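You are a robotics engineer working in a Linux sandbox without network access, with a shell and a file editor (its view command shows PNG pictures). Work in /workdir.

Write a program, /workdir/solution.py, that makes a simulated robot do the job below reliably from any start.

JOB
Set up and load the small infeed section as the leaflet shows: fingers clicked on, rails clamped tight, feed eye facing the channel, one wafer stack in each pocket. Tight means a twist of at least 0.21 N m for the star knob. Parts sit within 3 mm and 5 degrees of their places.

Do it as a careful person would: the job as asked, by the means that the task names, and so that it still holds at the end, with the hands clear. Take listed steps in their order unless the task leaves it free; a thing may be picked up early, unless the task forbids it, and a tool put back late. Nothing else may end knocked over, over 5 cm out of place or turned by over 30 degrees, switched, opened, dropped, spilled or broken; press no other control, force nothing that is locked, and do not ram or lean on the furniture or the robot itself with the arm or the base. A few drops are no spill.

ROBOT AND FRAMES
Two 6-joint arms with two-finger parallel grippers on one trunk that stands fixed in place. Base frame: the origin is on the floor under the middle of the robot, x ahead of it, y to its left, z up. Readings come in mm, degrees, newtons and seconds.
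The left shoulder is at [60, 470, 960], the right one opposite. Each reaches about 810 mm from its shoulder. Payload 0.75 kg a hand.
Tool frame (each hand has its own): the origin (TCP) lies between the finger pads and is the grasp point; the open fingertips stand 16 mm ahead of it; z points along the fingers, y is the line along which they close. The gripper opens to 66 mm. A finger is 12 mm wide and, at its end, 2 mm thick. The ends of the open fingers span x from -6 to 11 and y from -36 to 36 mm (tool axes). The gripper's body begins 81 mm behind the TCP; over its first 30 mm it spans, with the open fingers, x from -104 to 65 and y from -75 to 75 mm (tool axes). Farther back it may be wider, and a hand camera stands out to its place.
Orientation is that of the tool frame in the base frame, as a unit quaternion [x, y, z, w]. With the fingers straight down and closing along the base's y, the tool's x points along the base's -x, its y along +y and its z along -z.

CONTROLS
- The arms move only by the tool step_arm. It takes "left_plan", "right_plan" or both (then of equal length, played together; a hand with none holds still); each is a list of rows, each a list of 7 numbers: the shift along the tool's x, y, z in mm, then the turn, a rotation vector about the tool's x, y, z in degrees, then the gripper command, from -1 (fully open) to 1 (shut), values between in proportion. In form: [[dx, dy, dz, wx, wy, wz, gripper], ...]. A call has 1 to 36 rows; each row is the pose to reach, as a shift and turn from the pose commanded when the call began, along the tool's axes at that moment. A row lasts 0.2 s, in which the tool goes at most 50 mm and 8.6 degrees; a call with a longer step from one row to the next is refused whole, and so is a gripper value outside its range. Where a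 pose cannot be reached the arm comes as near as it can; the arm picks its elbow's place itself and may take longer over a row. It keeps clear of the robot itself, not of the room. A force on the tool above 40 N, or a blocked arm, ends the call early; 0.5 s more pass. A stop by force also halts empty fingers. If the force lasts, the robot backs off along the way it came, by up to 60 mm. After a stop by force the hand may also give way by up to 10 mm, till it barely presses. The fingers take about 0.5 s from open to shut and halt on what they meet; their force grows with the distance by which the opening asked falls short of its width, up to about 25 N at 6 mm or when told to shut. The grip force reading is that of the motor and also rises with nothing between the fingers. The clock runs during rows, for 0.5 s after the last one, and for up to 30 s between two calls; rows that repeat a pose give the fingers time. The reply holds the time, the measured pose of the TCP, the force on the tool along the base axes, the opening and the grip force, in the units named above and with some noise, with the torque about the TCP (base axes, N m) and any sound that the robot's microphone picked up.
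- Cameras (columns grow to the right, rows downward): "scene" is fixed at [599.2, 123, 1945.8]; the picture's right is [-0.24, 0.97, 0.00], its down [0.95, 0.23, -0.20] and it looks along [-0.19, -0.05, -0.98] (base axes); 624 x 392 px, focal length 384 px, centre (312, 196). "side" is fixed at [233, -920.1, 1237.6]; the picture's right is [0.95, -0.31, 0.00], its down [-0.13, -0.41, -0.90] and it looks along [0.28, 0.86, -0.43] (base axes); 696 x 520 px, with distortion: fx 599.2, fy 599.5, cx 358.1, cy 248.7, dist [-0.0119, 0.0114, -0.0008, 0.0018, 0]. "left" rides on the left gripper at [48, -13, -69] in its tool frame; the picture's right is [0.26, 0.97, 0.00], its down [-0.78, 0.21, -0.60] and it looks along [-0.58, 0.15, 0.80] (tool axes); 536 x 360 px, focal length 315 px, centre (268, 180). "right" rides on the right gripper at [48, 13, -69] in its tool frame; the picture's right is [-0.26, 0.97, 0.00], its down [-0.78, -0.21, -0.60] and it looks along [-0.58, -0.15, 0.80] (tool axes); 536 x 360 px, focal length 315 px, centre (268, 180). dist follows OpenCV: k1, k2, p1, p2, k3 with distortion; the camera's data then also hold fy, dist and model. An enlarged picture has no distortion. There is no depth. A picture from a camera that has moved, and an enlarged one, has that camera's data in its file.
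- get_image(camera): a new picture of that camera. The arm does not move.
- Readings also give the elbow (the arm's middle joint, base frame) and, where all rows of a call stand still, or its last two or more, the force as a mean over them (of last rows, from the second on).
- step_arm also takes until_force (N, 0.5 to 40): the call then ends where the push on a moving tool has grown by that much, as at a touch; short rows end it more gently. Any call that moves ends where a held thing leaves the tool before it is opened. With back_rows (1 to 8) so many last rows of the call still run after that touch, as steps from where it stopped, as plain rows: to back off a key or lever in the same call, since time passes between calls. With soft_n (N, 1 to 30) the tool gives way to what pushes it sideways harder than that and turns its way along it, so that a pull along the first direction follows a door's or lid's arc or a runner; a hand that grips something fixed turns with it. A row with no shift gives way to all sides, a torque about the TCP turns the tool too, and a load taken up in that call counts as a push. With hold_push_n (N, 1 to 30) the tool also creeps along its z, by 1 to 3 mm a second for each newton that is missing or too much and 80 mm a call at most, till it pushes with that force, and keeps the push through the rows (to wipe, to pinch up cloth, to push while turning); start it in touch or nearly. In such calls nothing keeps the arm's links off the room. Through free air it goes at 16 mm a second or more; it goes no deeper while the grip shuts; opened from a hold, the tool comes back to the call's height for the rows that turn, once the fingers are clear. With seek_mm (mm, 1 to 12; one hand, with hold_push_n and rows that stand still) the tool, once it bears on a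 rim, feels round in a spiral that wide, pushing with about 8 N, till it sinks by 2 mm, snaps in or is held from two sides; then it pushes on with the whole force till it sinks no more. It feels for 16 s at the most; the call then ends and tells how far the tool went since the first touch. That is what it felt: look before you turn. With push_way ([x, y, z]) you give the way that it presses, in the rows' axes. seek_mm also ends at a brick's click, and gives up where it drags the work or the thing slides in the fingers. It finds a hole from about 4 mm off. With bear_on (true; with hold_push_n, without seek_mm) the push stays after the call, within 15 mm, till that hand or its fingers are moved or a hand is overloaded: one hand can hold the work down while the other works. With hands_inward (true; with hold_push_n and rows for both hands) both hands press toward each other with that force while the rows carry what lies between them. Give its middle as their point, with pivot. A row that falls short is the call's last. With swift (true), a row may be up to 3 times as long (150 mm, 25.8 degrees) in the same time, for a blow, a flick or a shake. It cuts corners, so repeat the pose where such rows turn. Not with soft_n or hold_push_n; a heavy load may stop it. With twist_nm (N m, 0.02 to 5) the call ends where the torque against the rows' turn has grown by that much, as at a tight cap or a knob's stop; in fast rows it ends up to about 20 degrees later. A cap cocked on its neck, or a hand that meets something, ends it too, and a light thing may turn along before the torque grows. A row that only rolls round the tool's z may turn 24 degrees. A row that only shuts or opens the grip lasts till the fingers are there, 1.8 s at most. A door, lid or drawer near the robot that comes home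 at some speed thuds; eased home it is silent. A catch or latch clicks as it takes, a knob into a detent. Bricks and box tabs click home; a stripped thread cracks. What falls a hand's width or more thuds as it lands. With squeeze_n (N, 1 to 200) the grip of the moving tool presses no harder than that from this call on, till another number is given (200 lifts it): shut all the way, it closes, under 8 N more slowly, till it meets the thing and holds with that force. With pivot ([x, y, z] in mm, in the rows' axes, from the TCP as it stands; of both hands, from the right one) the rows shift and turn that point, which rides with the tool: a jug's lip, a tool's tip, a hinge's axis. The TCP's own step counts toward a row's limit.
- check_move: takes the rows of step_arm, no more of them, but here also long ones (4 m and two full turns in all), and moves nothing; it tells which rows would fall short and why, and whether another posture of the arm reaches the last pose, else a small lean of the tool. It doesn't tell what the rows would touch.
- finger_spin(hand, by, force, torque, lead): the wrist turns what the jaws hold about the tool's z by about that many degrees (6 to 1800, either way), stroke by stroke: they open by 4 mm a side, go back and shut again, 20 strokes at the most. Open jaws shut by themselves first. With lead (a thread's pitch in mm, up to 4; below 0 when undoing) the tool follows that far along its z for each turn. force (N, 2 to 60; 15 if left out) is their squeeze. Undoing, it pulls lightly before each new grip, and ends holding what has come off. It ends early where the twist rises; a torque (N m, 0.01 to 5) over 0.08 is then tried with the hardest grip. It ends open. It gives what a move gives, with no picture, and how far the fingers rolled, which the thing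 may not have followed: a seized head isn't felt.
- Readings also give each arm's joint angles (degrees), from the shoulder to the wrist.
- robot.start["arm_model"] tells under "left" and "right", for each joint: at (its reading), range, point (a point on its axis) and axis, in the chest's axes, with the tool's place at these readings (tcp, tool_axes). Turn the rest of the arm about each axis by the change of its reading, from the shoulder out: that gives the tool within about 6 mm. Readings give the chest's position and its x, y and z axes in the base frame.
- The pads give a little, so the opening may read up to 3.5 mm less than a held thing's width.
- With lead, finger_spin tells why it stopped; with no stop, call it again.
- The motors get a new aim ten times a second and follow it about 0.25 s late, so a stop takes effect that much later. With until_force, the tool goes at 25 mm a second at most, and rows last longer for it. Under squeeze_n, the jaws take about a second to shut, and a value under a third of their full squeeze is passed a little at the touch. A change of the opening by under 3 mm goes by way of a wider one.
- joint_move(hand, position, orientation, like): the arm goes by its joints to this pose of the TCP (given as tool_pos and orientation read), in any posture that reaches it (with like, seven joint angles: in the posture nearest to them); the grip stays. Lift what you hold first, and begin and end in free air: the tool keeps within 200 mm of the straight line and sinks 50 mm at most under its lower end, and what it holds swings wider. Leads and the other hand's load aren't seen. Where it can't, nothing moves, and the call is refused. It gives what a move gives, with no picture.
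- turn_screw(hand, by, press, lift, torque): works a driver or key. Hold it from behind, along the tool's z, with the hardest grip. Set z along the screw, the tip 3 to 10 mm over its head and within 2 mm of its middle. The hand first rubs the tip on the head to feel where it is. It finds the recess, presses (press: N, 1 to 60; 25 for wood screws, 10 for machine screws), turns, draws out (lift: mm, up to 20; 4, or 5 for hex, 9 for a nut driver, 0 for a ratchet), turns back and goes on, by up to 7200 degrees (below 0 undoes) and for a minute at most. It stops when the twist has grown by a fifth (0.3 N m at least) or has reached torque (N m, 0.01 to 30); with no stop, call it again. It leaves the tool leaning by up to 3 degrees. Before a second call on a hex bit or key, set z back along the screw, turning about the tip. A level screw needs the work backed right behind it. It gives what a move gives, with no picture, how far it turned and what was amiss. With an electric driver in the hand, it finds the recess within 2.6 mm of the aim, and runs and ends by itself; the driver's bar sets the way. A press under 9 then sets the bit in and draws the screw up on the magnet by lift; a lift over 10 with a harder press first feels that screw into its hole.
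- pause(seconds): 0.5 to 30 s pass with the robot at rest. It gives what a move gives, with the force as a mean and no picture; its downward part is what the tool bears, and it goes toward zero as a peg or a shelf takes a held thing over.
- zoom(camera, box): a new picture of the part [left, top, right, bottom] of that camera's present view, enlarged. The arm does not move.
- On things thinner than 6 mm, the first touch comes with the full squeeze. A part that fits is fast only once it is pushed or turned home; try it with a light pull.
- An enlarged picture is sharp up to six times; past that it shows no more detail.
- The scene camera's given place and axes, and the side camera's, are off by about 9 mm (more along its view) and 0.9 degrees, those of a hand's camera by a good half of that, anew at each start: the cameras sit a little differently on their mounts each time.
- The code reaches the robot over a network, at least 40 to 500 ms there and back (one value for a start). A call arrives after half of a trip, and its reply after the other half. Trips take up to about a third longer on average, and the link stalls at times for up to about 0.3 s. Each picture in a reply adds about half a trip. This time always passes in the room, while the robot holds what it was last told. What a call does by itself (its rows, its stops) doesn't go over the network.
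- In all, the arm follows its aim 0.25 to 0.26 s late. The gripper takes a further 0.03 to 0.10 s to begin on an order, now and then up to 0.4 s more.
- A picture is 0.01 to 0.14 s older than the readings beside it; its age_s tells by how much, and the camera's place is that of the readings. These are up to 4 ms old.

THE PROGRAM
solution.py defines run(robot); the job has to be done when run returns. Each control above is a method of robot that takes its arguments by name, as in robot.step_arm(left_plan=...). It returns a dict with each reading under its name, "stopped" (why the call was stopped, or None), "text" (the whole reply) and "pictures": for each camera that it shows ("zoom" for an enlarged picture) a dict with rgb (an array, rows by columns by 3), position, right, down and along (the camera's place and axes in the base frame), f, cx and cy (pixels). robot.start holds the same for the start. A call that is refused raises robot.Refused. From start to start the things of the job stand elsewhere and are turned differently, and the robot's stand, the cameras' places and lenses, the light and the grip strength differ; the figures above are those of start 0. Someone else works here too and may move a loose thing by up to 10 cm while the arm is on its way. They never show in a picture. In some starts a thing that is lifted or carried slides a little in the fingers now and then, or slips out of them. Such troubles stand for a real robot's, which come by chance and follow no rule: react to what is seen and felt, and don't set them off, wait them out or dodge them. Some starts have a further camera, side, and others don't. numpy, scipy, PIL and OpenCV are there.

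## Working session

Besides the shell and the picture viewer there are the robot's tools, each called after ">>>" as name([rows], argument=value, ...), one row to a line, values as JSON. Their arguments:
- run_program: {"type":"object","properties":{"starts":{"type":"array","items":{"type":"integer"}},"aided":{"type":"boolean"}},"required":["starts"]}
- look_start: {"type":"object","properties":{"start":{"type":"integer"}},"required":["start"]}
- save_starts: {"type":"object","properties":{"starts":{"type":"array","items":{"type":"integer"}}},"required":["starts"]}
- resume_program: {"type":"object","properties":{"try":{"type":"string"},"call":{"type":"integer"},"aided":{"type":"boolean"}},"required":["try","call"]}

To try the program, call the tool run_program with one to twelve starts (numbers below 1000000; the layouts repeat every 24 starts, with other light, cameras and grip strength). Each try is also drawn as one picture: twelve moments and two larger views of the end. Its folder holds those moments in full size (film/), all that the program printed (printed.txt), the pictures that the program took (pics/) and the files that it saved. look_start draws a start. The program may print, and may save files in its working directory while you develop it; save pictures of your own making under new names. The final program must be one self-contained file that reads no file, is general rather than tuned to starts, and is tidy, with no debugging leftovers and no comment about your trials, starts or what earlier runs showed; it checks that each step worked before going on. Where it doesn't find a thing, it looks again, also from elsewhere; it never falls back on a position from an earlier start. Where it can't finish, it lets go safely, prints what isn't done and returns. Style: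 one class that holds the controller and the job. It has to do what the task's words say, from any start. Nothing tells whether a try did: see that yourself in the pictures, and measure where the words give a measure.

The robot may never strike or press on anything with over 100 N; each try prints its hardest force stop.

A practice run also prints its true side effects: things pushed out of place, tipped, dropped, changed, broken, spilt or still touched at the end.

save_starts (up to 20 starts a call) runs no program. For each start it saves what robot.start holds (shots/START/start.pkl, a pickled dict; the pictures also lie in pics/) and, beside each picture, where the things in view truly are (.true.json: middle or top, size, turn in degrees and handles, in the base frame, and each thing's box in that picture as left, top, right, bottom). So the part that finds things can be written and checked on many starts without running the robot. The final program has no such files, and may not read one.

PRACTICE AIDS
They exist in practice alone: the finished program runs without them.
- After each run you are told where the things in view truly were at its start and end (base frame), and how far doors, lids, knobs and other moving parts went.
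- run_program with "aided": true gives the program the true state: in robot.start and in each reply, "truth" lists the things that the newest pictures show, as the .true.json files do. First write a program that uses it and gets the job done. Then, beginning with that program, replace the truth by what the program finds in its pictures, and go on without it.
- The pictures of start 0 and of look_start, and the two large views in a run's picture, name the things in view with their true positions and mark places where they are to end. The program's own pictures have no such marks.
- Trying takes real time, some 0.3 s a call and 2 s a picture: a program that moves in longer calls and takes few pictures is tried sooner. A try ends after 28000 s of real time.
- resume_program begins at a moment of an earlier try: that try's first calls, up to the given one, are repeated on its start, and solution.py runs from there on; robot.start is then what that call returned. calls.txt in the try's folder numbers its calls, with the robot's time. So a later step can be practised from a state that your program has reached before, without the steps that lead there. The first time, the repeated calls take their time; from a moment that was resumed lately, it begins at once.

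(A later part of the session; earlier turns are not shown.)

```bash
cd /workdir; ls runs | tail -20; wc -l src/*; grep '####' runs/035_start*/out.txt | cut -c1-220
```

```text
032_start1
033_start0
034_start10
034_start11
034_start13
034_start14
034_start16
034_start3
034_start4
034_start5
034_start8
034_start9
035_start10
035_start11
035_start14
035_start18
035_start19
035_start4
035_start5
035_start9
   181 src/a_geometry.py
   156 src/b2_parts.py
   118 src/b_arm.py
   188 src/c_vision.py
   181 src/cc_finding.py
   120 src/cd_planning.py
   307 src/d_control.py
   205 src/e1_survey.py
   114 src/e2_choosing.py
   261 src/e3_handling.py
   160 src/e4_job.py
    12 src/f_run.py
  2003 total
runs/035_start10/out.txt:#### PRINT Trying again: the left hand's grip has to be planned anew
runs/035_start10/out.txt:#### PRINT Trying again: the rail is no longer where it was
runs/035_start10/out.txt:#### PRINT Trying again: the left arm is held up
runs/035_start10/out.txt:#### PRINT Trying again: the left arm is held up
runs/035_start10/out.txt:#### PRINT Trying again: the left arm is held up
runs/035_start10/out.txt:#### PRINT Trying again: the left arm is held up
runs/035_start10/out.txt:#### PRINT Trying again: the left arm is held up
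runs/035_start10/out.txt:#### PRINT Trying again: the left arm is held up
runs/035_start10/out.txt:#### PRINT Trying again: the left arm is held up
runs/035_start10/out.txt:#### PRINT Trying again: the left arm is held up
runs/035_start10/out.txt:#### PRINT Trying again: the left arm is held up
runs/035_start10/out.txt:#### PRINT Trying again: the left arm is held up
runs/035_start10/out.txt:#### PRINT Trying again: the left arm is held up
runs/035_start10/out.txt:#### PRINT Trying again: the left arm is held up
runs/035_start14/out.txt:#### PRINT Trying again: the knob was hard to see
runs/035_start14/out.txt:#### PRINT Trying again: the knob was hard to see
runs/035_start14/out.txt:#### PRINT Trying again: the knob was hard to see
runs/035_start14/out.txt:#### PRINT Trying again: the knob was hard to see
runs/035_start14/out.txt:#### PRINT Trying again: the knob was hard to see
runs/035_start14/out.txt:#### PRINT Trying again: the knob was hard to see
runs/035_start14/out.txt:#### PRINT Trying again: the knob was hard to see
runs/035_start14/out.txt:#### PRINT Trying again: the knob was hard to see
runs/035_start14/out.txt:#### PRINT Trying again: the knob was hard to see
runs/035_start14/out.txt:#### PRINT Trying again: the knob was hard to see
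runs/035_start14/out.txt:#### PRINT Trying again: the knob was hard to see
runs/035_start18/out.txt:#### PRINT Trying again: the eye was hard to see
runs/035_start19/out.txt:#### PRINT Trying again: the knob is no longer where it was
runs/035_start5/out.txt:#### PRINT Trying again: the right arm is held up
runs/035_start5/out.txt:#### PRINT Trying again: the right arm is held up
runs/035_start5/out.txt:#### PRINT Trying again: the right arm is held up
runs/035_start5/out.txt:#### PRINT Trying again: not all parts are to be found
runs/035_start5/out.txt:#### PRINT Trying again: the right arm is held up
runs/035_start5/out.txt:#### PRINT Trying again: the right arm is held up
runs/035_start5/out.txt:#### PRINT Trying again: the right arm is held up
runs/035_start5/out.txt:#### PRINT Trying again: the right arm is held up
runs/035_start5/out.txt:#### PRINT Trying again: the right arm is held up
runs/035_start5/out.txt:#### PRINT Trying again: the right arm is held up
runs/035_start5/out.txt:#### PRINT Trying again: the right arm is held up
runs/035_start5/out.txt:#### PRINT Trying again: the right arm is held up
```

```bash
cd /workdir; cat src/d_control.py src/e3_handling.py
```

```text
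class Infeed:
    """The controller and the job."""

    def __init__(self, robot):
        self.robot = robot
        self.arms = [SimpleNamespace(name=hand, jaws=-1.0, errors=np.zeros(24), columns=slice(6 + 24 * k, 30 + 24 * k),
                                     way=np.zeros(6), sag=np.zeros(6), bias=np.zeros(3), aim_known=False, resting=False,
                                     low=False, part=None, grip=None, hold=None, wide=None, hues=[], hue=np.zeros(3))
                     for k, hand in enumerate(HANDS)]
        self.sightings, self.parts, self.lost, self.heard, self.stopped = [], [], [], [], ""
        self.note(robot.start)
        for arm in self.arms:
            arm.aim = tool_pose(arm.name, arm.joints)
        self.error_sizes = np.r_[20, 20, 1, 0.05, 0.05, 2, ERROR_SIZES, ERROR_SIZES]
        self.doubt = np.diag(self.error_sizes ** 2)
        self.bed = self.bed_guess = self.leaflet = self.front = None
        self.cleared, self.pops, self.dice = False, 0, np.random.default_rng(0)
        self.ground = ground_of(solid(box(2000, 2000, (0, TABLE + 190))))

    # ------------------------------------------------------------------------ readings

    def note(self, reply):
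        self.reply = reply
        for arm in self.arms:
            joints = np.delete(reply[arm.name + "_joint angles"], 2)
            rates = joint_rates(arm.name, joints)[:3]
            rest = reply[arm.name + "_tool_pos"] + arm.bias - tool_pose(arm.name, joints)[:3, 3]
            arm.joints = joints + rates.T @ np.linalg.solve(rates @ rates.T + 5 * np.eye(3), rest)
            arm.opening = reply[arm.name + "_opening"]
        for sound in re.findall(r"snap|click|pop", " ".join(re.findall(r"heard.*", reply["text"]))):
            self.hear(sound)

    def hear(self, sound):
        """A pop means that a clicked part has come loose; the nearer to a hand one is, the more it is in doubt."""
        self.heard.append(sound)
        if sound == "pop":
            self.pops = 1 + self.pops * any(part.doubt for part in self.parts)
            for part in self.parts:
                if part.kind.clicks and part.place is not None:
                    part.doubt = max(1 / np.linalg.norm((self.tool(arm) - part.pose)[:3, 3]) for arm in self.arms)

    def true_joints(self, arm, joints):
        return joints + arm.errors[:6] + arm.errors[6:12] * weight_torques(arm.name, joints)

    def tool(self, arm, joints=None):
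        """Where the tool truly is at these joint readings."""
        joints = self.true_joints(arm, arm.joints if joints is None else joints)
        return tool_pose(arm.name, joints) @ nudge(arm.errors[12:18])

    def mount(self, arm):
        return CAMERA_MOUNTS[arm.name] @ nudge(arm.errors[18:])

    def joints_at(self, arm, pose):
        """The joint readings at which the tool truly has this pose."""
        joints = joints_for(arm.name, pose @ inverse(nudge(arm.errors[12:18]))) - arm.errors[:6]
        return joints - arm.errors[6:12] * weight_torques(arm.name, joints)

    # ------------------------------------------------------------------------ moving

    def play(self, plans, **options):
        """Sends each arm through its list of commanded poses; tells whether it got to the end."""
        moves = [list(map(between, [arm.aim, *aims], aims)) for arm, aims in plans]
        longest = np.array([48, 8.2]) * (3 if options.get("swift") else 1)
        sizes = np.linalg.norm(np.reshape(moves, (len(plans), -1, 2, 3)), axis=-1) / longest
        pieces = np.maximum(1, np.ceil(sizes.max((0, 2)))).astype(int)
        rows = [[start @ nudge(move * (k + 1) / count) for start, move, count in zip([arm.aim, *aims], steps, pieces)
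                 for k in range(count)] for (arm, aims), steps in zip(plans, moves)]
        for first in range(0, len(rows[0]), 36):
            orders = {}
            for (arm, _), aims in zip(plans, rows):
                aims = aims[first:first + 36]
                orders[arm.name + "_plan"] = [[*between(arm.aim, aim).tolist(), arm.jaws] for aim in aims]
                arm.aim = aims[-1]
            self.note(self.robot.step_arm(**orders, **options))
            self.stopped = self.reply["stopped"] or "out of reach" * ("out of reach" in self.reply["text"])
            for arm, _ in plans:
                arm.aim_known &= not self.stopped and shakiness(arm.joints) < 0.2
                if self.stopped:
                    self.find_aim(arm)
            self.check_holds()
            if self.stopped:
                return False
        return True

    def aims_for(self, arm, path, force=(0, 0, 0)):
        """Commanded poses that lead the joints along the path in spite of sag and friction, pressing with `force`."""
        aims = []
        for before, joints in zip([arm.joints, *path], path):
            arm.way = np.clip(arm.way + (joints - before) / 0.05, -1, 1)
            sag, slack = dead_band(arm.name, joints)
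            press = GIVE * (np.asarray(force) @ joint_rates(arm.name, joints)[:3]) / RAD / 1000
            command = joints - sag - arm.sag + arm.way * slack + press
            command[1] = min(command[1], JOINT_LIMITS[1, 1])
            aims.append(tool_pose(arm.name, command))
        return aims

    def follow(self, *paths, **options):
        """Moves each arm along its path of joint readings and leaves it at ease, unless that would shake it."""
        plans = [(arm, self.aims_for(arm, path)) for arm, path in paths]
        for (arm, aims), (_, path) in zip(plans, () if end_shaky(paths) else paths):
            arm.way, arm.joints = np.zeros(6), path[-1]
            aims += [aims[-1], aims[-1], *self.aims_for(arm, path[-1:])]
        return self.play(plans, **options)

    def line(self, arm, start, goal, pace, length=None):
        """Joint readings along a straight way at `pace` mm a row, slowing down at its end."""
        move, count = between(start, goal), int((length or distance(start, goal)) / pace) + 1
        shares = np.r_[np.arange(1, count), count - 0.35, count] / count
        return [self.joints_at(arm, start @ nudge(move * share)) for share in shares]

    def glide(self, goals, pace):
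        """Moves each arm straight to its goal, all in step; a shaky arm arrives best with one long last row."""
        length = max(distance(self.tool(arm), goal) for arm, goal in goals)
        paths = [(arm, self.line(arm, self.tool(arm), goal, pace, length)) for arm, goal in goals]
        return self.follow(*((arm, path[:-3] + path[-1:] if end_shaky(paths) else path) for arm, path in paths))

    def settle(self, goals, within):
        """Corrects each tool's place until it is within so many mm of its goal along each base axis."""
        shaky = max(shakiness(arm.joints) for arm, _ in goals)
        within = np.add(within, shaky * np.array([0.6, 0.6, 4]))
        for attempt in range(4 + int(6 * shaky)):
            if all(np.linalg.norm((goal - self.tool(arm))[:3, 3] / within) < 1 for arm, goal in goals):
                break
            paths = [(arm, [self.joints_at(arm, goal)]) for arm, goal in goals]
            for arm, path in paths if attempt else ():
                arm.sag = arm.sag + (0.6 - 0.4 * shaky) * np.clip(arm.joints - path[0], -0.3, 0.3)
            self.follow(*paths)

    def find_aim(self, arm):
        """After a call that ended early, a move by the joints makes the commanded pose known again."""
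        if not arm.aim_known:
            arm.way = np.zeros(6)
            aim = self.aims_for(arm, [arm.joints])[0]
            self.note(self.robot.joint_move(
                hand=arm.name, position=aim[:3, 3].tolist(), like=np.insert(arm.joints, 2, 0).tolist(),
                orientation=Rotation.from_matrix(aim[:3, :3]).as_quat().tolist()))
            arm.aim, arm.aim_known = aim, True

    def set_jaws(self, arms, opening, rows=2, **options):
        """Sets the jaws' opening; with no rows they get there during the next move."""
        for arm in arms:
            arm.jaws = float(np.clip(1 - opening / 33, -1, 1))
        if rows:
            self.play([(arm, [arm.aim] * rows) for arm in arms], **options)

    def lack(self, arm, pose):
        """By how much the hand, with what it holds, would have to rise from this pose to keep each margin."""
        points = hand_points(arm.name, [arm.opening, 33 * (1 - arm.jaws)]).reshape(-1, 3)
        if arm.part:
            points = np.r_[points, apply(arm.hold, arm.part.kind.points)]
        return lack(self.ground, apply(pose, points))

    def raised(self, arm, pose, margin):
        return shift(z=np.clip(self.lack(arm, pose)[MARGINS.index(margin)], 0, 90)) @ pose

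    def way_to(self, arm, goal):
        """Joint readings that lead straight up, over all that stands about, and straight down to the goal."""
        here = self.tool(arm)
        ends = [self.raised(arm, pose, MARGINS[-1]) for pose in (here, goal)]
        first, last = (self.joints_at(arm, pose) for pose in ends)
        count = int(np.linalg.norm((last - first) * [1.6, 1.8, 1.5, 1, 1, 1]) / 8) + 1
        over, lifts = np.linspace(first, last, count + 1)[1:], np.zeros(count)
        for k in range(count - 1):
            while lifts[k] < 30 and self.lack(arm, self.tool(arm, over[k] - lifts[k] * np.eye(6)[1]))[-1] > 1:
                lifts[k] += 1
        over[:-1, 1] -= (lifts - 2.5 * abs(np.subtract.outer(range(count), range(count)))).max(1)[:-1]
        rise = self.line(arm, here, ends[0], 15) if ends[0][2, 3] > here[2, 3] + 2 else []
        return [*rise, *over, *self.line(arm, ends[1], goal, 12)]

    def travel(self, arm, goal, alone=True):
        """Takes the tool to the goal; unless both hands are to work, the other one first goes to its rest."""
        for other in self.arms:
            if alone and other is not arm:
                self.rest(other)
        arm.resting, arm.sag = False, np.zeros(6)
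        self.find_aim(arm)
        for _ in range(3):
            if self.follow((arm, self.way_to(arm, goal))):
                return
        raise RuntimeError(f"the {arm.name} arm is held up")

    def rest(self, arm, swing=0.0):
        if not arm.resting or swing:
            self.travel(arm, self.tool(arm, np.array([swing, -15, 100, 0, 90, 0])), alone=False)
            arm.resting = True

    # ------------------------------------------------------------------------ looking

    def look(self, arm, at=None, size=100.0):
        """A picture from the hand's camera, enlarged to show `size` mm round the point `at`."""
        if at is None:
            view = arm.wide = view_of(self.robot.get_image(camera=arm.name)["pictures"][arm.name])
        else:
            seen = apply(inverse(self.tool(arm) @ self.mount(arm)), at)
            half = arm.wide.size / 2 * np.clip(size * arm.wide.f / seen[2] / arm.wide.size[1], 1 / 6, 0.9)
            middle = np.clip(pixels(arm.wide, seen), half, arm.wide.size - half)
            frame = np.r_[middle - half, middle + half].astype(int).tolist()
            view = view_of(self.robot.zoom(camera=arm.name, box=frame)["pictures"]["zoom"])
        view.joints = joints_for(arm.name, view.read @ inverse(CAMERA_MOUNTS[arm.name]))
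        miss = (tool_pose(arm.name, view.joints) - tool_pose(arm.name, arm.joints))[:3, 3]
        arm.joints, arm.bias = view.joints, arm.bias + 0.15 * np.clip(miss, -1, 1)
        view.arm, view.hue, view.pose = arm, arm.hue, self.tool(arm) @ self.mount(arm)
        view.covered = silhouette(view, jaw_bodies(arm.opening), inverse(self.mount(arm)), 1.0)
        return view

    def expected(self, arm, joints):
        """The pose of the bed (or, with no joints, of the jaws) in the hand's camera, and its rates by the errors."""
        rates = np.zeros((6, len(self.error_sizes)))
        own = rates[:, arm.columns]
        if joints is None:
            own[:, 18:] = -adjoint(self.mount(arm))
            return inverse(self.mount(arm)), rates
        frames = [inverse(self.bed) @ frame for frame in link_frames(arm.name, self.true_joints(arm, joints))]
        origins, axes = joint_lines(arm.name, frames)
        tool = frames[-1] @ nudge(arm.errors[12:18])
        camera = tool @ self.mount(arm)
        by_joint = np.r_[np.cross(origins, axes).T * RAD, axes.T]
        own[:] = -np.c_[by_joint, by_joint * weight_torques(arm.name, joints), adjoint(tool), adjoint(camera)]
        rates[:, :6] = np.eye(6)
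        return inverse(camera), rates

    def learn(self, arm, joints, fit, blur):
        """Takes in one more sighting and works out the bed's pose and the arms' errors from all of them."""
        soften = np.linalg.inv(2 * np.eye(6) + fit.weight @ blur)
        self.sightings.append(SimpleNamespace(arm=arm, joints=joints, pose=fit.pose, weight=soften @ fit.weight,
                                              pull=soften @ fit.pull))
        for _ in range(3 if len(self.sightings) < 24 else 1):
            weight = np.diag(self.error_sizes ** -2.0)
            pull = -weight @ np.concatenate([between(self.bed_guess, self.bed), *(a.errors for a in self.arms)])
            for seen in self.sightings:
                pose, rates = self.expected(seen.arm, seen.joints)
                tug = seen.pull - seen.weight @ between(seen.pose, pose)
                seen.misfit = tug @ np.linalg.solve(seen.weight + 0.01 * np.eye(6), tug)
                trust = 1 / np.sqrt(1 + seen.misfit / 20)
                weight += trust * rates.T @ seen.weight @ rates
                pull += trust * rates.T @ tug
            self.doubt = np.linalg.inv(weight)
            change = self.doubt @ pull
            self.bed = self.bed @ nudge(change[:6])
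            for each in self.arms:
                each.errors = each.errors + change[each.columns]

    def sight_jaws(self, arm):
        view = self.look(arm)
        view.covered[:] = 0
        guess, rates = self.expected(arm, None)
        fit = search(view, jaw_lines(arm.opening), guess, rates @ self.doubt @ rates.T + spread(0.5, 0.1))
        if fit.support > 0.6:
            self.learn(arm, None, fit, spread(0.1, 0.1))

    def sight_bed(self, view):
        """Learns from what the picture shows of the bed; tells whether the bed was there."""
        arm = view.arm
        parts = [(part, part.pose) for part in self.parts]
        if arm.part:
            parts.append((arm.part, self.tool(arm) @ arm.hold))
        bodies = [apply(pose, np.concatenate(part.kind.shape.corners)) for part, pose in parts]
        view = copy.copy(view)
        view.covered = view.covered | silhouette(view, bodies, inverse(view.pose), 3.0)
        guess, rates = self.expected(arm, view.joints)
        blur = spread(0.5, 0.15, inverse(guess))
        fit = search(view, BED, guess, rates @ self.doubt @ rates.T + 4 * blur)
        seen = fit.support > 0.5 and fit.count > 60
        if seen:
            self.learn(arm, view.joints, fit, blur)
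        return seen

    def sight_table(self, view):
        """Notes the hue that the table round the bed has in this camera."""
< truncated lines 270-289 >
...s errors; gives the good views."""
        def gain(pose):
            bed, rates = self.expected(arm, self.joints_at(arm, pose))
            return np.linalg.slogdet(spread(0.7, 0.2, inverse(bed)) + rates @ self.doubt @ rates.T)[1]

        for opening in (24, 66):
            self.set_jaws([arm], opening)
            self.sight_jaws(arm)
        views, tried = [], []
        while len(views) < 6 and len(tried) < 3 + 2 * len(views):
            target = apply(self.bed, [0, -HANDS[arm.name] * (190, 110)[len(views) % 2], DECK])
            poses = self.viewpoints(arm, target, (330, 260, 230, 200)[min(len(views), 3)], 865 if views else 930)
            tried.append(max(poses, key=lambda pose: gain(pose) - 50 * is_near(pose, tried)))
            self.travel(arm, tried[-1])
            view = self.look(arm)
            if self.sight_bed(view):
                views.append(view)
        return views

    # ------------------------------------------------------------------------ taking and letting go

    def holders(self):
        return [arm for arm in self.arms if arm.part]

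    def tools_for(self, pose, height=0.0):
        """The goals for the arms at which the held part is so high over this pose."""
        return [(arm, shift(z=height) @ pose @ inverse(arm.hold)) for arm in self.holders()]

    def check_holds(self):
        for arm in self.holders():
            if not is_gripped(arm, arm.part.kind):
                name, arm.part = arm.part.kind.name, None
                self.lost.append((self.tool(arm) @ arm.hold)[:3, 3])
                raise RuntimeError(f"the {name} slipped out of the {arm.name} hand")

    def open_round(self, arm, pose, width):
        """Lets the jaws open, during the next move, as far round a part as there is room at this pose."""
        costs = pose_costs(arm, self.ground, np.array([shift(z=-5) @ pose] * len(SLACKS)), width + SLACKS, 9)
        self.set_jaws([arm], width + SLACKS[::-1][np.argmin((costs - 0.25 * SLACKS)[::-1])], 0)

    def check_room(self, arm, planned, goal, width):
        """Raises if the goal has become much more awkward than the pose that was planned."""
        before, now = pose_costs(arm, self.ground, np.array([planned, goal]), width + SLACKS[-1], 0.7)
        if now > before + 20:
            raise RuntimeError(f"the {arm.name} hand's grip has to be planned anew")

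    def hover(self, arm, part, grip):
        self.ground = ground_of(self.things())
        self.set_jaws([arm], grip.width + 30, 0)
        self.travel(arm, self.raised(arm, part.pose @ grip.pose @ shift(z=-45), 8), alone=part.kind is not RAIL)

    def approach(self, arm, part, grip):
        """Brings the hand before the part and fits that once more, from close by."""
        self.hover(arm, part, grip)
        if self.locate(arm, part):
            return
        if part.kind is not RAIL and any(self.locate(view.arm, part) for view in self.views_round(part)):
            raise RuntimeError(f"the {part.kind.name} was hard to see")
        self.lose(part)
        raise RuntimeError(f"the {part.kind.name} is no longer where it was")

    def straddle(self, arm, part, grip, planned):
        """Sets the open jaws round the part."""
        goal = part.pose @ grip.pose
        self.ground = ground_of(self.things(part))
        self.check_room(arm, planned @ grip.pose, goal, grip.width)
        self.open_round(arm, goal, grip.width)
        arm.grip, arm.low = grip, True
        for pose, pace, within in ((way_out(goal, 25), 10, (1, 1, 4)), (goal, 6, (0.7, 0.7, 1.5))):
            self.glide([(arm, pose)], pace)
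            self.settle([(arm, pose)], within)
        miss = between(goal, self.tool(arm))
        if np.linalg.norm(miss[:3]) > 4 + 2 * shakiness(arm.joints):
            raise RuntimeError(f"the {arm.name} hand did not get round the {part.kind.name}")
        arm.hold = inverse(grip.pose @ nudge(miss * [1, 0, 1, 0, 1, 0]))

    def take(self, part, choices):
        """Grips the part with each of the arms in the way given for it."""
        part.trouble += 1
        for arm, grip in choices:
            planned = part.pose
            self.approach(arm, part, grip)
            part.pose = nearest(part.pose @ np.array(part.kind.turns), planned)
            self.straddle(arm, part, grip, planned)
        arms = [arm for arm, _ in choices]
        self.set_jaws(arms, 0, 3, squeeze_n=part.kind.squeeze)
        if not all(is_gripped(arm, part.kind) and arm.opening < arm.grip.width + 3 for arm in arms):
            raise RuntimeError(f"a grip on the {part.kind.name} failed")
        self.forget(part)
        for arm in arms:
            arm.part = part

    def sight_held(self, arm):
        """Finds how the part sits in the jaws, where it may have slid."""
        kind, mount = arm.part.kind, self.mount(arm)
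        at = [0.85 * arm.grip.pose[0, 3], 0, 0] if kind is RAIL else [0, 0, 0]
        view = self.look(arm, apply(self.tool(arm) @ arm.hold, at), 2.5 * kind.radius)
        view.covered[:] = 0
        screens = [solid(body, drawn=False).planes[0] @ mount for body in jaw_bodies(arm.opening)]
        pad = inverse(arm.hold) @ shift(*PAD)
        firm, slid = (search(view, kind.shape, inverse(mount) @ arm.hold, spread(mm, degrees, pad), screens)
                      for mm, degrees in (((1, 0.5, 1), (1, 1.2, 1.5)), ((4, 0.6, 4), (3, 8, 4))))
        fit = slid if slid.support > firm.support + 0.1 else firm
        if fit.support < 0.45:
            raise RuntimeError(f"the {kind.name} sits askew in the {arm.name} hand")
        arm.hold = mount @ fit.pose

    def height_over(self, goal):
        return max((self.tool(arm) - tool)[2, 3] for arm, tool in self.tools_for(goal))

    def rub(self, goal, radius):
        """Moves the held part round in a small circle under a light push, against the drift that a push brings."""
        offsets = np.r_[ring(radius, 0, count=10), [[0, 0, 0]]] + max(self.height_over(goal) - 5, -1) * UP
        paths = []
        for arm, tool in self.tools_for(goal):
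            drift = np.clip((self.tool(arm) - tool)[:3, 3], -2, 2) * [0.6, 0.6, 0]
            paths.append((arm, [self.joints_at(arm, shift(*offset - drift) @ tool) for offset in offsets]))
        self.follow(*paths)

    def enter_channel(self, arm, goal):
        """Slides a finger's foot, far edge first, off the deck into the channel; gives the height that is left."""
        foot = pose_of(apply(goal, -FINGER.rests[0][:3, 3]), self.bed)
        tool = inverse(foot) @ goal @ inverse(arm.hold)
        self.follow((arm, [self.joints_at(arm, foot @ shift(x, 0, z) @ turn("y", lean) @ tool)
                           for x, z, lean in CHANNEL_ENTRY]))
        return CHANNEL_ENTRY[-1][1]

    def lower(self, goal, start, end):
        """Lowers the held part from one height over the goal to another; tells whether it got there."""
        lag = 7.0 if self.holders()[0].part.kind is RAIL else 2.7
        for height in np.linspace(start, end, int((start - end) / 10) + 2)[1:]:
            for radius in (0, 0.9, 2.0):
                if radius:
                    self.rub(goal, radius)
                self.glide(self.tools_for(goal, height), 4)
                if self.height_over(goal) < height + lag:
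                    break
            else:
                return False
        return True

    def click(self, arm, tool):
        """Presses down at this pose, harder by steps, until a part is heard to snap home. The press stays on."""
        for force in (0, 2.5, 5, 8, 12):
            self.play([(arm, self.aims_for(arm, [self.joints_at(arm, tool)] * 3, -force * UP))])
            if self.heard[-1:] in (["snap"], ["click"]):
                return True
        return False

    def release(self, pose, place=None):
        """Lets go of the held part, which then has this pose, and lifts the jaws off it."""
        arms = self.holders()
        part = arms[0].part
        part.pose, part.place, part.fallen = pose, place, not is_upright(part.kind, pose)
        self.parts.append(part)
        for arm in arms:
            arm.part = None
        self.withdraw(arms)

    def withdraw(self, arms):
        for arm in arms:
            self.open_round(arm, self.tool(arm), arm.grip.width)
            arm.low = False
        self.play([(arm, [arm.aim] * 2) for arm in arms])
        self.glide([(arm, way_out(self.tool(arm), 28)) for arm in arms], 7)
        self.ground = ground_of(self.things())

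    def carry(self, goal, height):
        """Brings the held part to so high over the goal; a rail goes level, in both hands."""
        arm = self.holders()[0]
        if arm.part.kind is not RAIL:
            self.travel(*self.tools_for(goal, height)[0])
            return
        lane = self.tools_for(lifted(goal, RAIL_LANE))
        for goals in ([(each, lifted(self.tool(each), tool[2, 3])) for each, tool in lane], lane,
                      self.tools_for(goal, height)):
            if not any(self.glide(goals, 10) for _ in range(3)):
                raise RuntimeError("a rail is held up")
            self.settle(goals, 5)

    def set_down(self, goal):
        self.carry(goal, 12)
        self.lower(goal, 12, -0.5)
        self.release(goal)

    def set_in(self, goal, place):
        """Lines the held part up over its place and sets it in; where it catches, it tries again a little aside."""
        part, on_bed = self.holders()[0].part, inverse(self.bed) @ goal
        kind, planned = part.kind, self.tools_for(goal, part.kind.seat)
        clear = kind.clear + 8 * max(shakiness(self.joints_at(*plan)) for plan in planned)
        self.carry(goal, clear + 4)
        for arm in self.holders():
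            self.sight_bed(self.look(arm))
        for aside in ((0, 0), (-1.1, 0), (0, 0), (1.1, 0), (-0.5, 1.3), (-0.5, -1.3)):
            for arm in self.holders():
                self.sight_held(arm)
            if kind is EYE:
                on_bed = inverse(self.bed) @ self.best_lean(self.holders()[0])
            goal = self.bed @ shift(*aside) @ on_bed
            for (arm, before), (_, tool) in zip(planned, self.tools_for(goal, kind.seat)):
                self.check_room(arm, before, tool, arm.grip.width)
            self.settle(self.tools_for(goal, clear), (1, 1.6, 2.5) if kind is RAIL else (0.5, 0.5, 2))
            self.heard = []
            if self.lower(goal, self.enter_channel(self.holders()[0], goal) if kind is FINGER else clear, kind.seat):
                part.fast = self.click(*self.tools_for(goal)[0]) if kind.clicks else kind is not KNOB
                if kind is KNOB:
                    goal = self.start_thread(shift(z=kind.seat) @ goal)
                elif not kind.clicks:
                    self.settle(self.tools_for(goal, kind.seat), (2, 1.1, 3.5) if kind is STACK else 4)
                if part.fast or not kind.clicks or self.height_over(goal) < 5:
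                    self.release(goal, place)
                    return
            self.glide(self.tools_for(goal, clear + 4), 6)
        raise RuntimeError(f"the {kind.name} does not go into its place")

    # ------------------------------------------------------------------------ turning the knobs

    def stroke_angle(self, arm, knob, near):
        """The clockwise angle, close to `near`, by which the tool stands turned about the knob."""
        return near + wrap(-heading((inverse(knob) @ self.tool(arm) @ inverse(arm.grip.pose))[:, 0]) - near)

    def swing(self, arm, knob, start, end, pace, **options):
        """Turns the tool about a knob between two clockwise angles, following its thread; gives the angle reached."""
        angles = np.linspace(start, end, int(abs(end - start) / pace) + 2)[1:]
        path = [self.joints_at(arm, screwed(knob, angle) @ arm.grip.pose) for angle in angles]
        if self.follow((arm, path), swift=bool(pace > 8), **options):
            return end
        return self.stroke_angle(arm, knob, (start + end) / 2)

    def start_thread(self, knob):
        """Gives the knob its first turn on the stud while still holding it; gives its new pose."""
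        arm = self.holders()[0]
        angle = np.clip(strokes(arm, self.ground, knob, [arm.grip])[0][0] - NOTCH, NOTCH, 4 * NOTCH)
        arm.part.turned = self.swing(arm, knob, 0, angle, 7, twist_nm=TIGHT)
        return screwed(knob, arm.part.turned)

    def stroke(self, arm, part, zero, span, by, hard):
        """Grips the knob, turns it by up to so many degrees and lets go; the tool keeps within `span` of `zero`."""
        knob, quick = lifted(zero, part.pose[2, 3]), 5.2 / max(abs(arm.grip.pose[2, 0]), 0.26)
        start = (3 - heading((inverse(knob) @ part.pose)[:, 0])) % NOTCH - 3
        start += NOTCH * max(0, (span - by - start + NOTCH) // (2 * NOTCH))
        knob = knob @ shift(z=THREAD * start / 360)
        self.swing(arm, knob, self.stroke_angle(arm, knob, span / 2), start, quick)
        self.settle([(arm, screwed(knob, start) @ arm.grip.pose)], (1.2, 1.2, 2) if hard else (2, 2, 3.5))
        self.set_jaws([arm], 0 if hard else 25.5, 1, squeeze_n=KNOB.squeeze)
        end = self.swing(arm, knob, start, min(start + by, max(span, start + 15)), 3 if hard else quick,
                         twist_nm=TIGHT if hard else SEATED)
        resisted = "torque" in self.stopped
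        part.pose, part.turned = screwed(part.pose, end - start), part.turned + end - start
        self.set_jaws([arm], KNOB_OPENING, 1)
        return resisted

    def tighten(self, part):
        """Runs a knob down by quick, light strokes, then twists it slowly with a hard grip until it twice refuses.

        It refuses when the twist reaches TIGHT, or when it is seen not to have followed, as the jaws slip only above.
        """
        self.ground = ground_of(self.things(part))
        ways = self.ways_at(KNOB, part.place, KNOB.grips)
        hand, k = np.unravel_index((ways.costs + ways.tools[..., 2, 2]).argmin(), ways.costs.shape)
        arm, grip, span = self.arms[hand], KNOB.grips[k], ways.angles[hand, k]
        zero = ways.tools[hand, k] @ inverse(grip.pose)
        part.pose = nearest(part.pose @ np.array(KNOB.turns), screwed(zero, span / 2))
        self.approach(arm, part, grip)
        self.straddle(arm, part, grip, part.pose)
        refusals = 0
        for _ in range(int(FREE_RUN / max(span, 15)) + 20):
            hard = refusals > 0 or part.turned > FREE_RUN - 1
            refused = self.stroke(arm, part, zero, span, 18 if refusals else 40 if hard else FREE_RUN - part.turned, hard)
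            expected = part.pose
            if (hard or refused) and self.locate(arm, part):
                refused |= abs(between(expected, part.pose)[5]) > 7
            refusals = (refusals + (1 if hard else 0.5)) * refused
            if refusals >= 2:
                break
        self.withdraw([arm])
        if refusals < 2 or part.pose[2, 3] > zero[2, 3] + 2.5:
            raise RuntimeError("a knob does not run down tight")
        part.fast = True
```

```bash
cd /workdir; cat src/e4_job.py src/f_run.py src/e2_choosing.py
```

```text
    # ------------------------------------------------------------------------ the job

    def check_place(self, arm, part, grip):
        """Looks at a part that has been set in; if it is not true in its place, it counts as loose again."""
        self.hover(arm, part, grip)
        seen = False
        for viewer in itertools.chain([arm], (view.arm for view in self.views_round(part))):
            if self.locate(viewer, part):
                seen = True
                if is_true(part, self.bed):
                    return
        part.place, part.doubt = None, 0.0
        if not seen:
            self.lose(part)
        raise RuntimeError(f"the {part.kind.name} is not true in its place")

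    def press_home(self, part):
        """Presses on a part that has not clicked, or may have come unclipped, with the tips of the shut jaws."""
        self.ground = ground_of(self.things(part))
        grips = presses(part.kind)
        ways = self.ways(part.kind, self.bed @ part.kind.places[part.place], grips)
        hand, k = np.unravel_index(ways.costs.argmin(), ways.costs.shape)
        arm, home = self.arms[hand], ways.tools[hand, k]
        self.check_place(arm, part, grips[k])
        top = home if part.fast else nearest(part.pose @ np.array(part.kind.turns) @ grips[k].pose, home)
        top = pose_of(top[:3, 3], home)
        self.set_jaws([arm], 0.5)
        self.travel(arm, shift(z=16) @ top)
        self.settle([(arm, shift(z=10) @ top)], (0.8, 0.8, 3))
        self.heard, part.doubt = [], 0.0
        self.glide([(arm, top)], 4)
        snapped = self.click(arm, home)
        self.pops -= snapped and part.fast
        for other in self.parts if self.pops <= 0 else ():
            other.doubt = 0.0
        part.fast |= snapped
        self.glide([(arm, shift(z=25) @ home)], 7)
        if not part.fast:
            part.place = None
            raise RuntimeError(f"the {part.kind.name} does not click")

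    def move(self, part, place=None):
        """Brings a part to its place, setting it down on the way where the grip or the hand has to change."""
        for _ in range(4):
            if part.kind is EYE:
                self.find_lens(part)
            leg = self.route(part, place)
            self.take(part, [(leg.arm, leg.grip)])
            if leg.place is not None:
                self.set_in(leg.goal, place)
                self.check_place(leg.arm, part, leg.grip)
                return
            self.set_down(leg.goal)
            if place is None:
                self.approach(leg.arm, part, leg.grip)
                return
        raise RuntimeError(f"the {part.kind.name} gets no nearer to its place")

    def mount_rail(self, part, place):
        goal = self.bed @ RAIL.places[place]
        part.pose = nearest([part.pose @ flip for flip in FLIPS], goal)
        self.ground = ground_of(self.things(part))
        costs, grips = zip(*self.rail_grips(part))
        if max(costs) > HOPELESS:
            raise RuntimeError("there is no way to bring the rail to its place")
        for arm in self.arms:
            self.rest(arm)
        self.take(part, list(zip(self.arms, grips)))
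        self.set_in(goal, place)
        for arm in self.arms:
            self.check_place(arm, part, arm.grip)

    def clear_ahead(self):
        """Fetches those parts into the open that would be hard to reach once the bed is built up."""
        bare = built = self.things(*self.parts)
        for kind in KINDS:
            built = joined(built, *(placed(kind.shape, self.bed @ place) for place in kind.places))
            for part in self.loose(kind) if kind is not RAIL else ():
                cost = self.awkwardness(part, built)
                if cost > 12 and self.awkwardness(part, bare) < cost - 5:
                    self.move(self.obstacle(part) or part)
                    return True
        return False

    def find_missing(self):
        while any(map(self.missing, KINDS)):
            near = self.lost.pop() if self.lost else None
            self.survey(near, fallen=True)
            if near is None and any(map(self.missing, KINDS)):
                raise RuntimeError("not all parts are to be found")
        self.lost = []

    def recover(self):
        """Frees the hands after a mishap; what they still hold is set down in the open."""
        arms = self.holders()
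        if arms and arms[0].part.kind is RAIL:
            self.set_down(arms[0].part.pose)
        elif arms:
            arm, hand = arms[0], int(arms[0] is self.arms[1])
            self.ground = ground_of(self.things())
            stops = self.stops(arm.part.kind, [arm.grip], [380, self.tool(arm)[1, 3], TABLE], 4, arm.part.fallen)
            best = min(stops, key=lambda ways: ways.costs[hand, 0])
            self.set_down(best.tools[hand, 0] @ inverse(arm.grip.pose))
        for arm in self.arms:
            if arm.low:
                self.withdraw([arm])

    def slack(self):
        """The parts that are in their places but not known to be fast."""
        return [part for part in self.parts if part.place is not None and (part.doubt or not part.fast)]

    def undone(self):
        return ([f"{len(self.open_places(kind))} x {kind.name} not in place" for kind in KINDS if self.open_places(kind)]
                + [f"1 x {part.kind.name} not fast" for part in self.slack()])

    def advance(self):
        """Does the next step of the leaflet."""
        self.recover()
        self.find_missing()
        self.cleared = self.cleared or not self.clear_ahead()
        if not self.cleared:
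            return
        if self.slack():
            part = max(self.slack(), key=lambda part: part.doubt)
            (self.tighten if part.kind is KNOB else self.press_home)(part)
        else:
            part, place = self.choose(next(filter(self.open_places, KINDS)))
            other = self.obstacle(part)
            if other:
                self.move(other)
            elif part.kind is RAIL:
                self.mount_rail(part, place)
            else:
                self.move(part, place)

    def prepare(self):
        self.find_leaflet(self.find_bed())
        self.survey()
        self.front = min([self.bed[0, 3] - 150, *(part.pose[0, 3] for part in self.parts)])

    def work(self):
        """Goes on step by step; after three mishaps in a row it looks for all loose parts afresh."""
        mishaps = in_a_row = 0
        while self.undone() and mishaps < 40 and in_a_row < 12:
            try:
                self.advance()
                in_a_row = 0
            except (RuntimeError, self.robot.Refused) as mishap:
                print("Trying again:", mishap)
                mishaps, in_a_row = mishaps + 1, in_a_row + 1
                if in_a_row % 3 == 0:
                    self.parts, self.lost = [part for part in self.parts if part.place is not None], []

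    def finish(self):
        """Sets down what the hands may still hold and takes them clear of the work."""
        for step in (self.recover, *(functools.partial(self.rest, arm) for arm in self.arms)):
            try:
                step()
            except (RuntimeError, self.robot.Refused) as mishap:
                print("While clearing the hands:", mishap)


def run(robot):
    job = Infeed(robot)
    try:
        job.prepare()
        job.work()
    except (RuntimeError, robot.Refused) as mishap:
        print("Stopped:", mishap)
    finally:
        job.finish()
    print("Not done: " + "; ".join(job.undone()) if job.undone() else "The infeed section is set up and loaded.")
    # ------------------------------------------------------------------------ choosing what to do

    def open_places(self, kind):
        taken = [part.place for part in self.parts if part.kind is kind]
        return [place for place in range(len(kind.places)) if place not in taken]

    def ways(self, kind, pose, grips):
        """The costs and tool poses, by arm and grip, of holding a part that has this pose."""
        costs, tools = zip(*(holds(arm, self.ground, kind, pose, grips) for arm in self.arms))
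        return SimpleNamespace(costs=np.array(costs), tools=np.array(tools), place=None)

    def ways_at(self, kind, place, grips):
        """Likewise for a part in its place. There a knob is to be turned, and a far eye may go on leaning."""
        pose = self.bed @ kind.places[place]
        ways = self.ways(kind, pose, grips)
        if kind is KNOB:
            ways.angles, ways.tools = map(np.array, zip(*(strokes(arm, self.ground, pose, grips) for arm in self.arms)))
            ways.costs = 250 / (ways.angles + 1)
        for (k, arm), angle in itertools.product(enumerate(self.arms), range(15) if kind is EYE else ()):
            costs, tools = holds(arm, self.ground, kind, shift(z=kind.seat) @ leaned(pose, arm.name, angle), grips)
            better = costs + 3 + 0.6 * angle < ways.costs[k]
            ways.costs[k, better] = costs[better] + 3 + 0.6 * angle
            ways.tools[k, better] = shift(z=-kind.seat) @ tools[better]
        ways.costs[:, len(kind.grips):], ways.place = np.inf, place
        return ways

    def best_lean(self, arm):
        """The pose in which the eye goes onto its post best, as it now sits in the jaws."""
        held = SimpleNamespace(pose=inverse(arm.hold), width=arm.grip.width, cost=0)
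        return self.ways_at(EYE, 0, [held]).tools[int(arm is self.arms[1]), 0] @ arm.hold

    def stops(self, kind, grips, near, count, fallen=False):
        """Ways to set a part down in the open, on the table or on the bare deck."""
        spots = grid(self.bed[:3, 3] - [100, 0, 0], (150, 470), 10).reshape(-1, 3)
        spots = np.r_[spots[spots[:, 0] > self.front], apply(self.bed, grid([-42, 0, DECK], (0, 240), 10)[0])]
        yaws = range(0, 360, 15) if fallen or kind is EYE else kind.yaws
        return [self.ways(kind, shift(*spot) @ turn("z", yaw) @ rest, grips)
                for spot in free_spots(self.ground, kind, spots, near, count)
                for rest in (kind.rests if fallen else kind.rests[:1]) for yaw in yaws]

    def awkwardness(self, part, things):
        self.ground = ground_of(things)
        if part.kind is RAIL:
            return max(cost for cost, _ in self.rail_grips(part))
        return self.ways(part.kind, part.pose, part.kind.grips + part.kind.rough_grips).costs.min()

    def obstacle(self, part):
        """The loose part, if there is one, that keeps the hands from this one."""
        cost = self.awkwardness(part, self.things(part))
        for other in self.parts if cost > 15 else ():
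            if (other.place is None and other.kind is not RAIL
                    and np.linalg.norm((other.pose - part.pose)[:3, 3]) < 150 + part.kind.radius
                    and self.awkwardness(part, self.things(part, other)) < cost - 8
                    and self.awkwardness(other, self.things(other)) < cost - 8):
                return other
        return None

    def choose(self, kind):
        """The next place to fill, and the loose part that suits it best with the other places in mind."""
        parts, places = self.loose(kind), self.open_places(kind)
        if kind is RAIL:
            return min(parts, key=lambda rail: self.awkwardness(rail, self.things(rail)) + 5 * rail.trouble), places[0]
        self.ground = ground_of(self.things())
        ends = [self.ways_at(kind, place, kind.grips).costs for place in places]
        table = np.zeros((len(places), len(parts)))
        for k, part in enumerate(parts):
            self.ground = ground_of(self.things(part))
            start = self.ways(kind, part.pose, kind.grips).costs
            table[:, k] = [min((start + end).min(), start.min() + end.min() + DETOUR_COST, HOPELESS) for end in ends]
            table[0, k] += min(start.min(), HOPELESS) + 5 * part.trouble
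            table[:, k] -= [9 * HOPELESS * (distance(pose_of(part.pose[:3, 3], place), place) < 30)
                            for place in self.bed @ np.array(kind.places)[places]]
        return parts[linear_sum_assignment(table)[1][0]], places[0]

    def route(self, part, place):
        """The first leg of the part's best way to its place or, with no place, to where it is easy to take."""
        kind = part.kind
        self.ground = ground_of(self.things(part))
        rough = self.ways(kind, part.pose, kind.rough_grips).costs.min(0)
        grips = kind.grips + [kind.rough_grips[k] for k in np.argsort(rough)[:8]]
        start = self.ways(kind, part.pose, grips)
        if place is None:
            ends = self.stops(kind, grips, [400, np.sign(part.pose[1, 3]) * 450, TABLE], 2)
            costs = np.array([ways.costs + ways.costs.min() for ways in ends])
        else:
            ends = [self.ways_at(kind, place, grips)]
            if (start.costs + ends[0].costs).min() > start.costs.min() + ends[0].costs.min() + DETOUR_COST:
                ends += self.stops(kind, grips, [380, (self.bed @ kind.places[place])[1, 3] / 3, TABLE], 3)
                ends += self.stops(kind, grips, [400, part.pose[1, 3], TABLE], 1, part.fallen)
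            costs = np.array([ways.costs for ways in ends])
            further = np.r_[0, np.full(len(ends) - 1, np.inf)][:, None, None]
            for _ in range(3):
                further[1:] = DETOUR_COST + (costs[1:] + (costs + further).min(0)).min((1, 2), keepdims=True)
            costs += further
        totals = start.costs + costs
        if totals.min() > HOPELESS:
            raise RuntimeError(f"there is no way to bring the {kind.name} to its place")
        stop, hand, k = np.unravel_index(totals.argmin(), totals.shape)
        part.pose, goal = (ways.tools[hand, k] @ inverse(grips[k].pose) for ways in (start, ends[stop]))
        return SimpleNamespace(arm=self.arms[hand], grip=grips[k], goal=goal, place=ends[stop].place,
                               costs=(start.costs[hand, k], ends[stop].costs[hand, k]))

    def rail_grips(self, part):
        """For each arm, the cost and the grip of its best way to bring its own end of a rail to the next place."""
        goal = self.bed @ RAIL.places[self.open_places(RAIL)[0]]
        poses = nearest([part.pose @ flip for flip in FLIPS], goal), goal
        choices = []
        for arm, flip in zip(self.arms, FLIPS[::3]):
            grips = [SimpleNamespace(pose=flip @ g.pose, width=g.width, cost=g.cost) for g in RAIL.grips]
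            costs = sum(holds(arm, self.ground, RAIL, pose, grips)[0] for pose in poses)
            costs += 0.3 * holds(arm, self.ground, RAIL, lifted(poses[0], RAIL_LANE), grips)[0]
            choices.append((costs.min(), grips[costs.argmin()]))
        return choices
```

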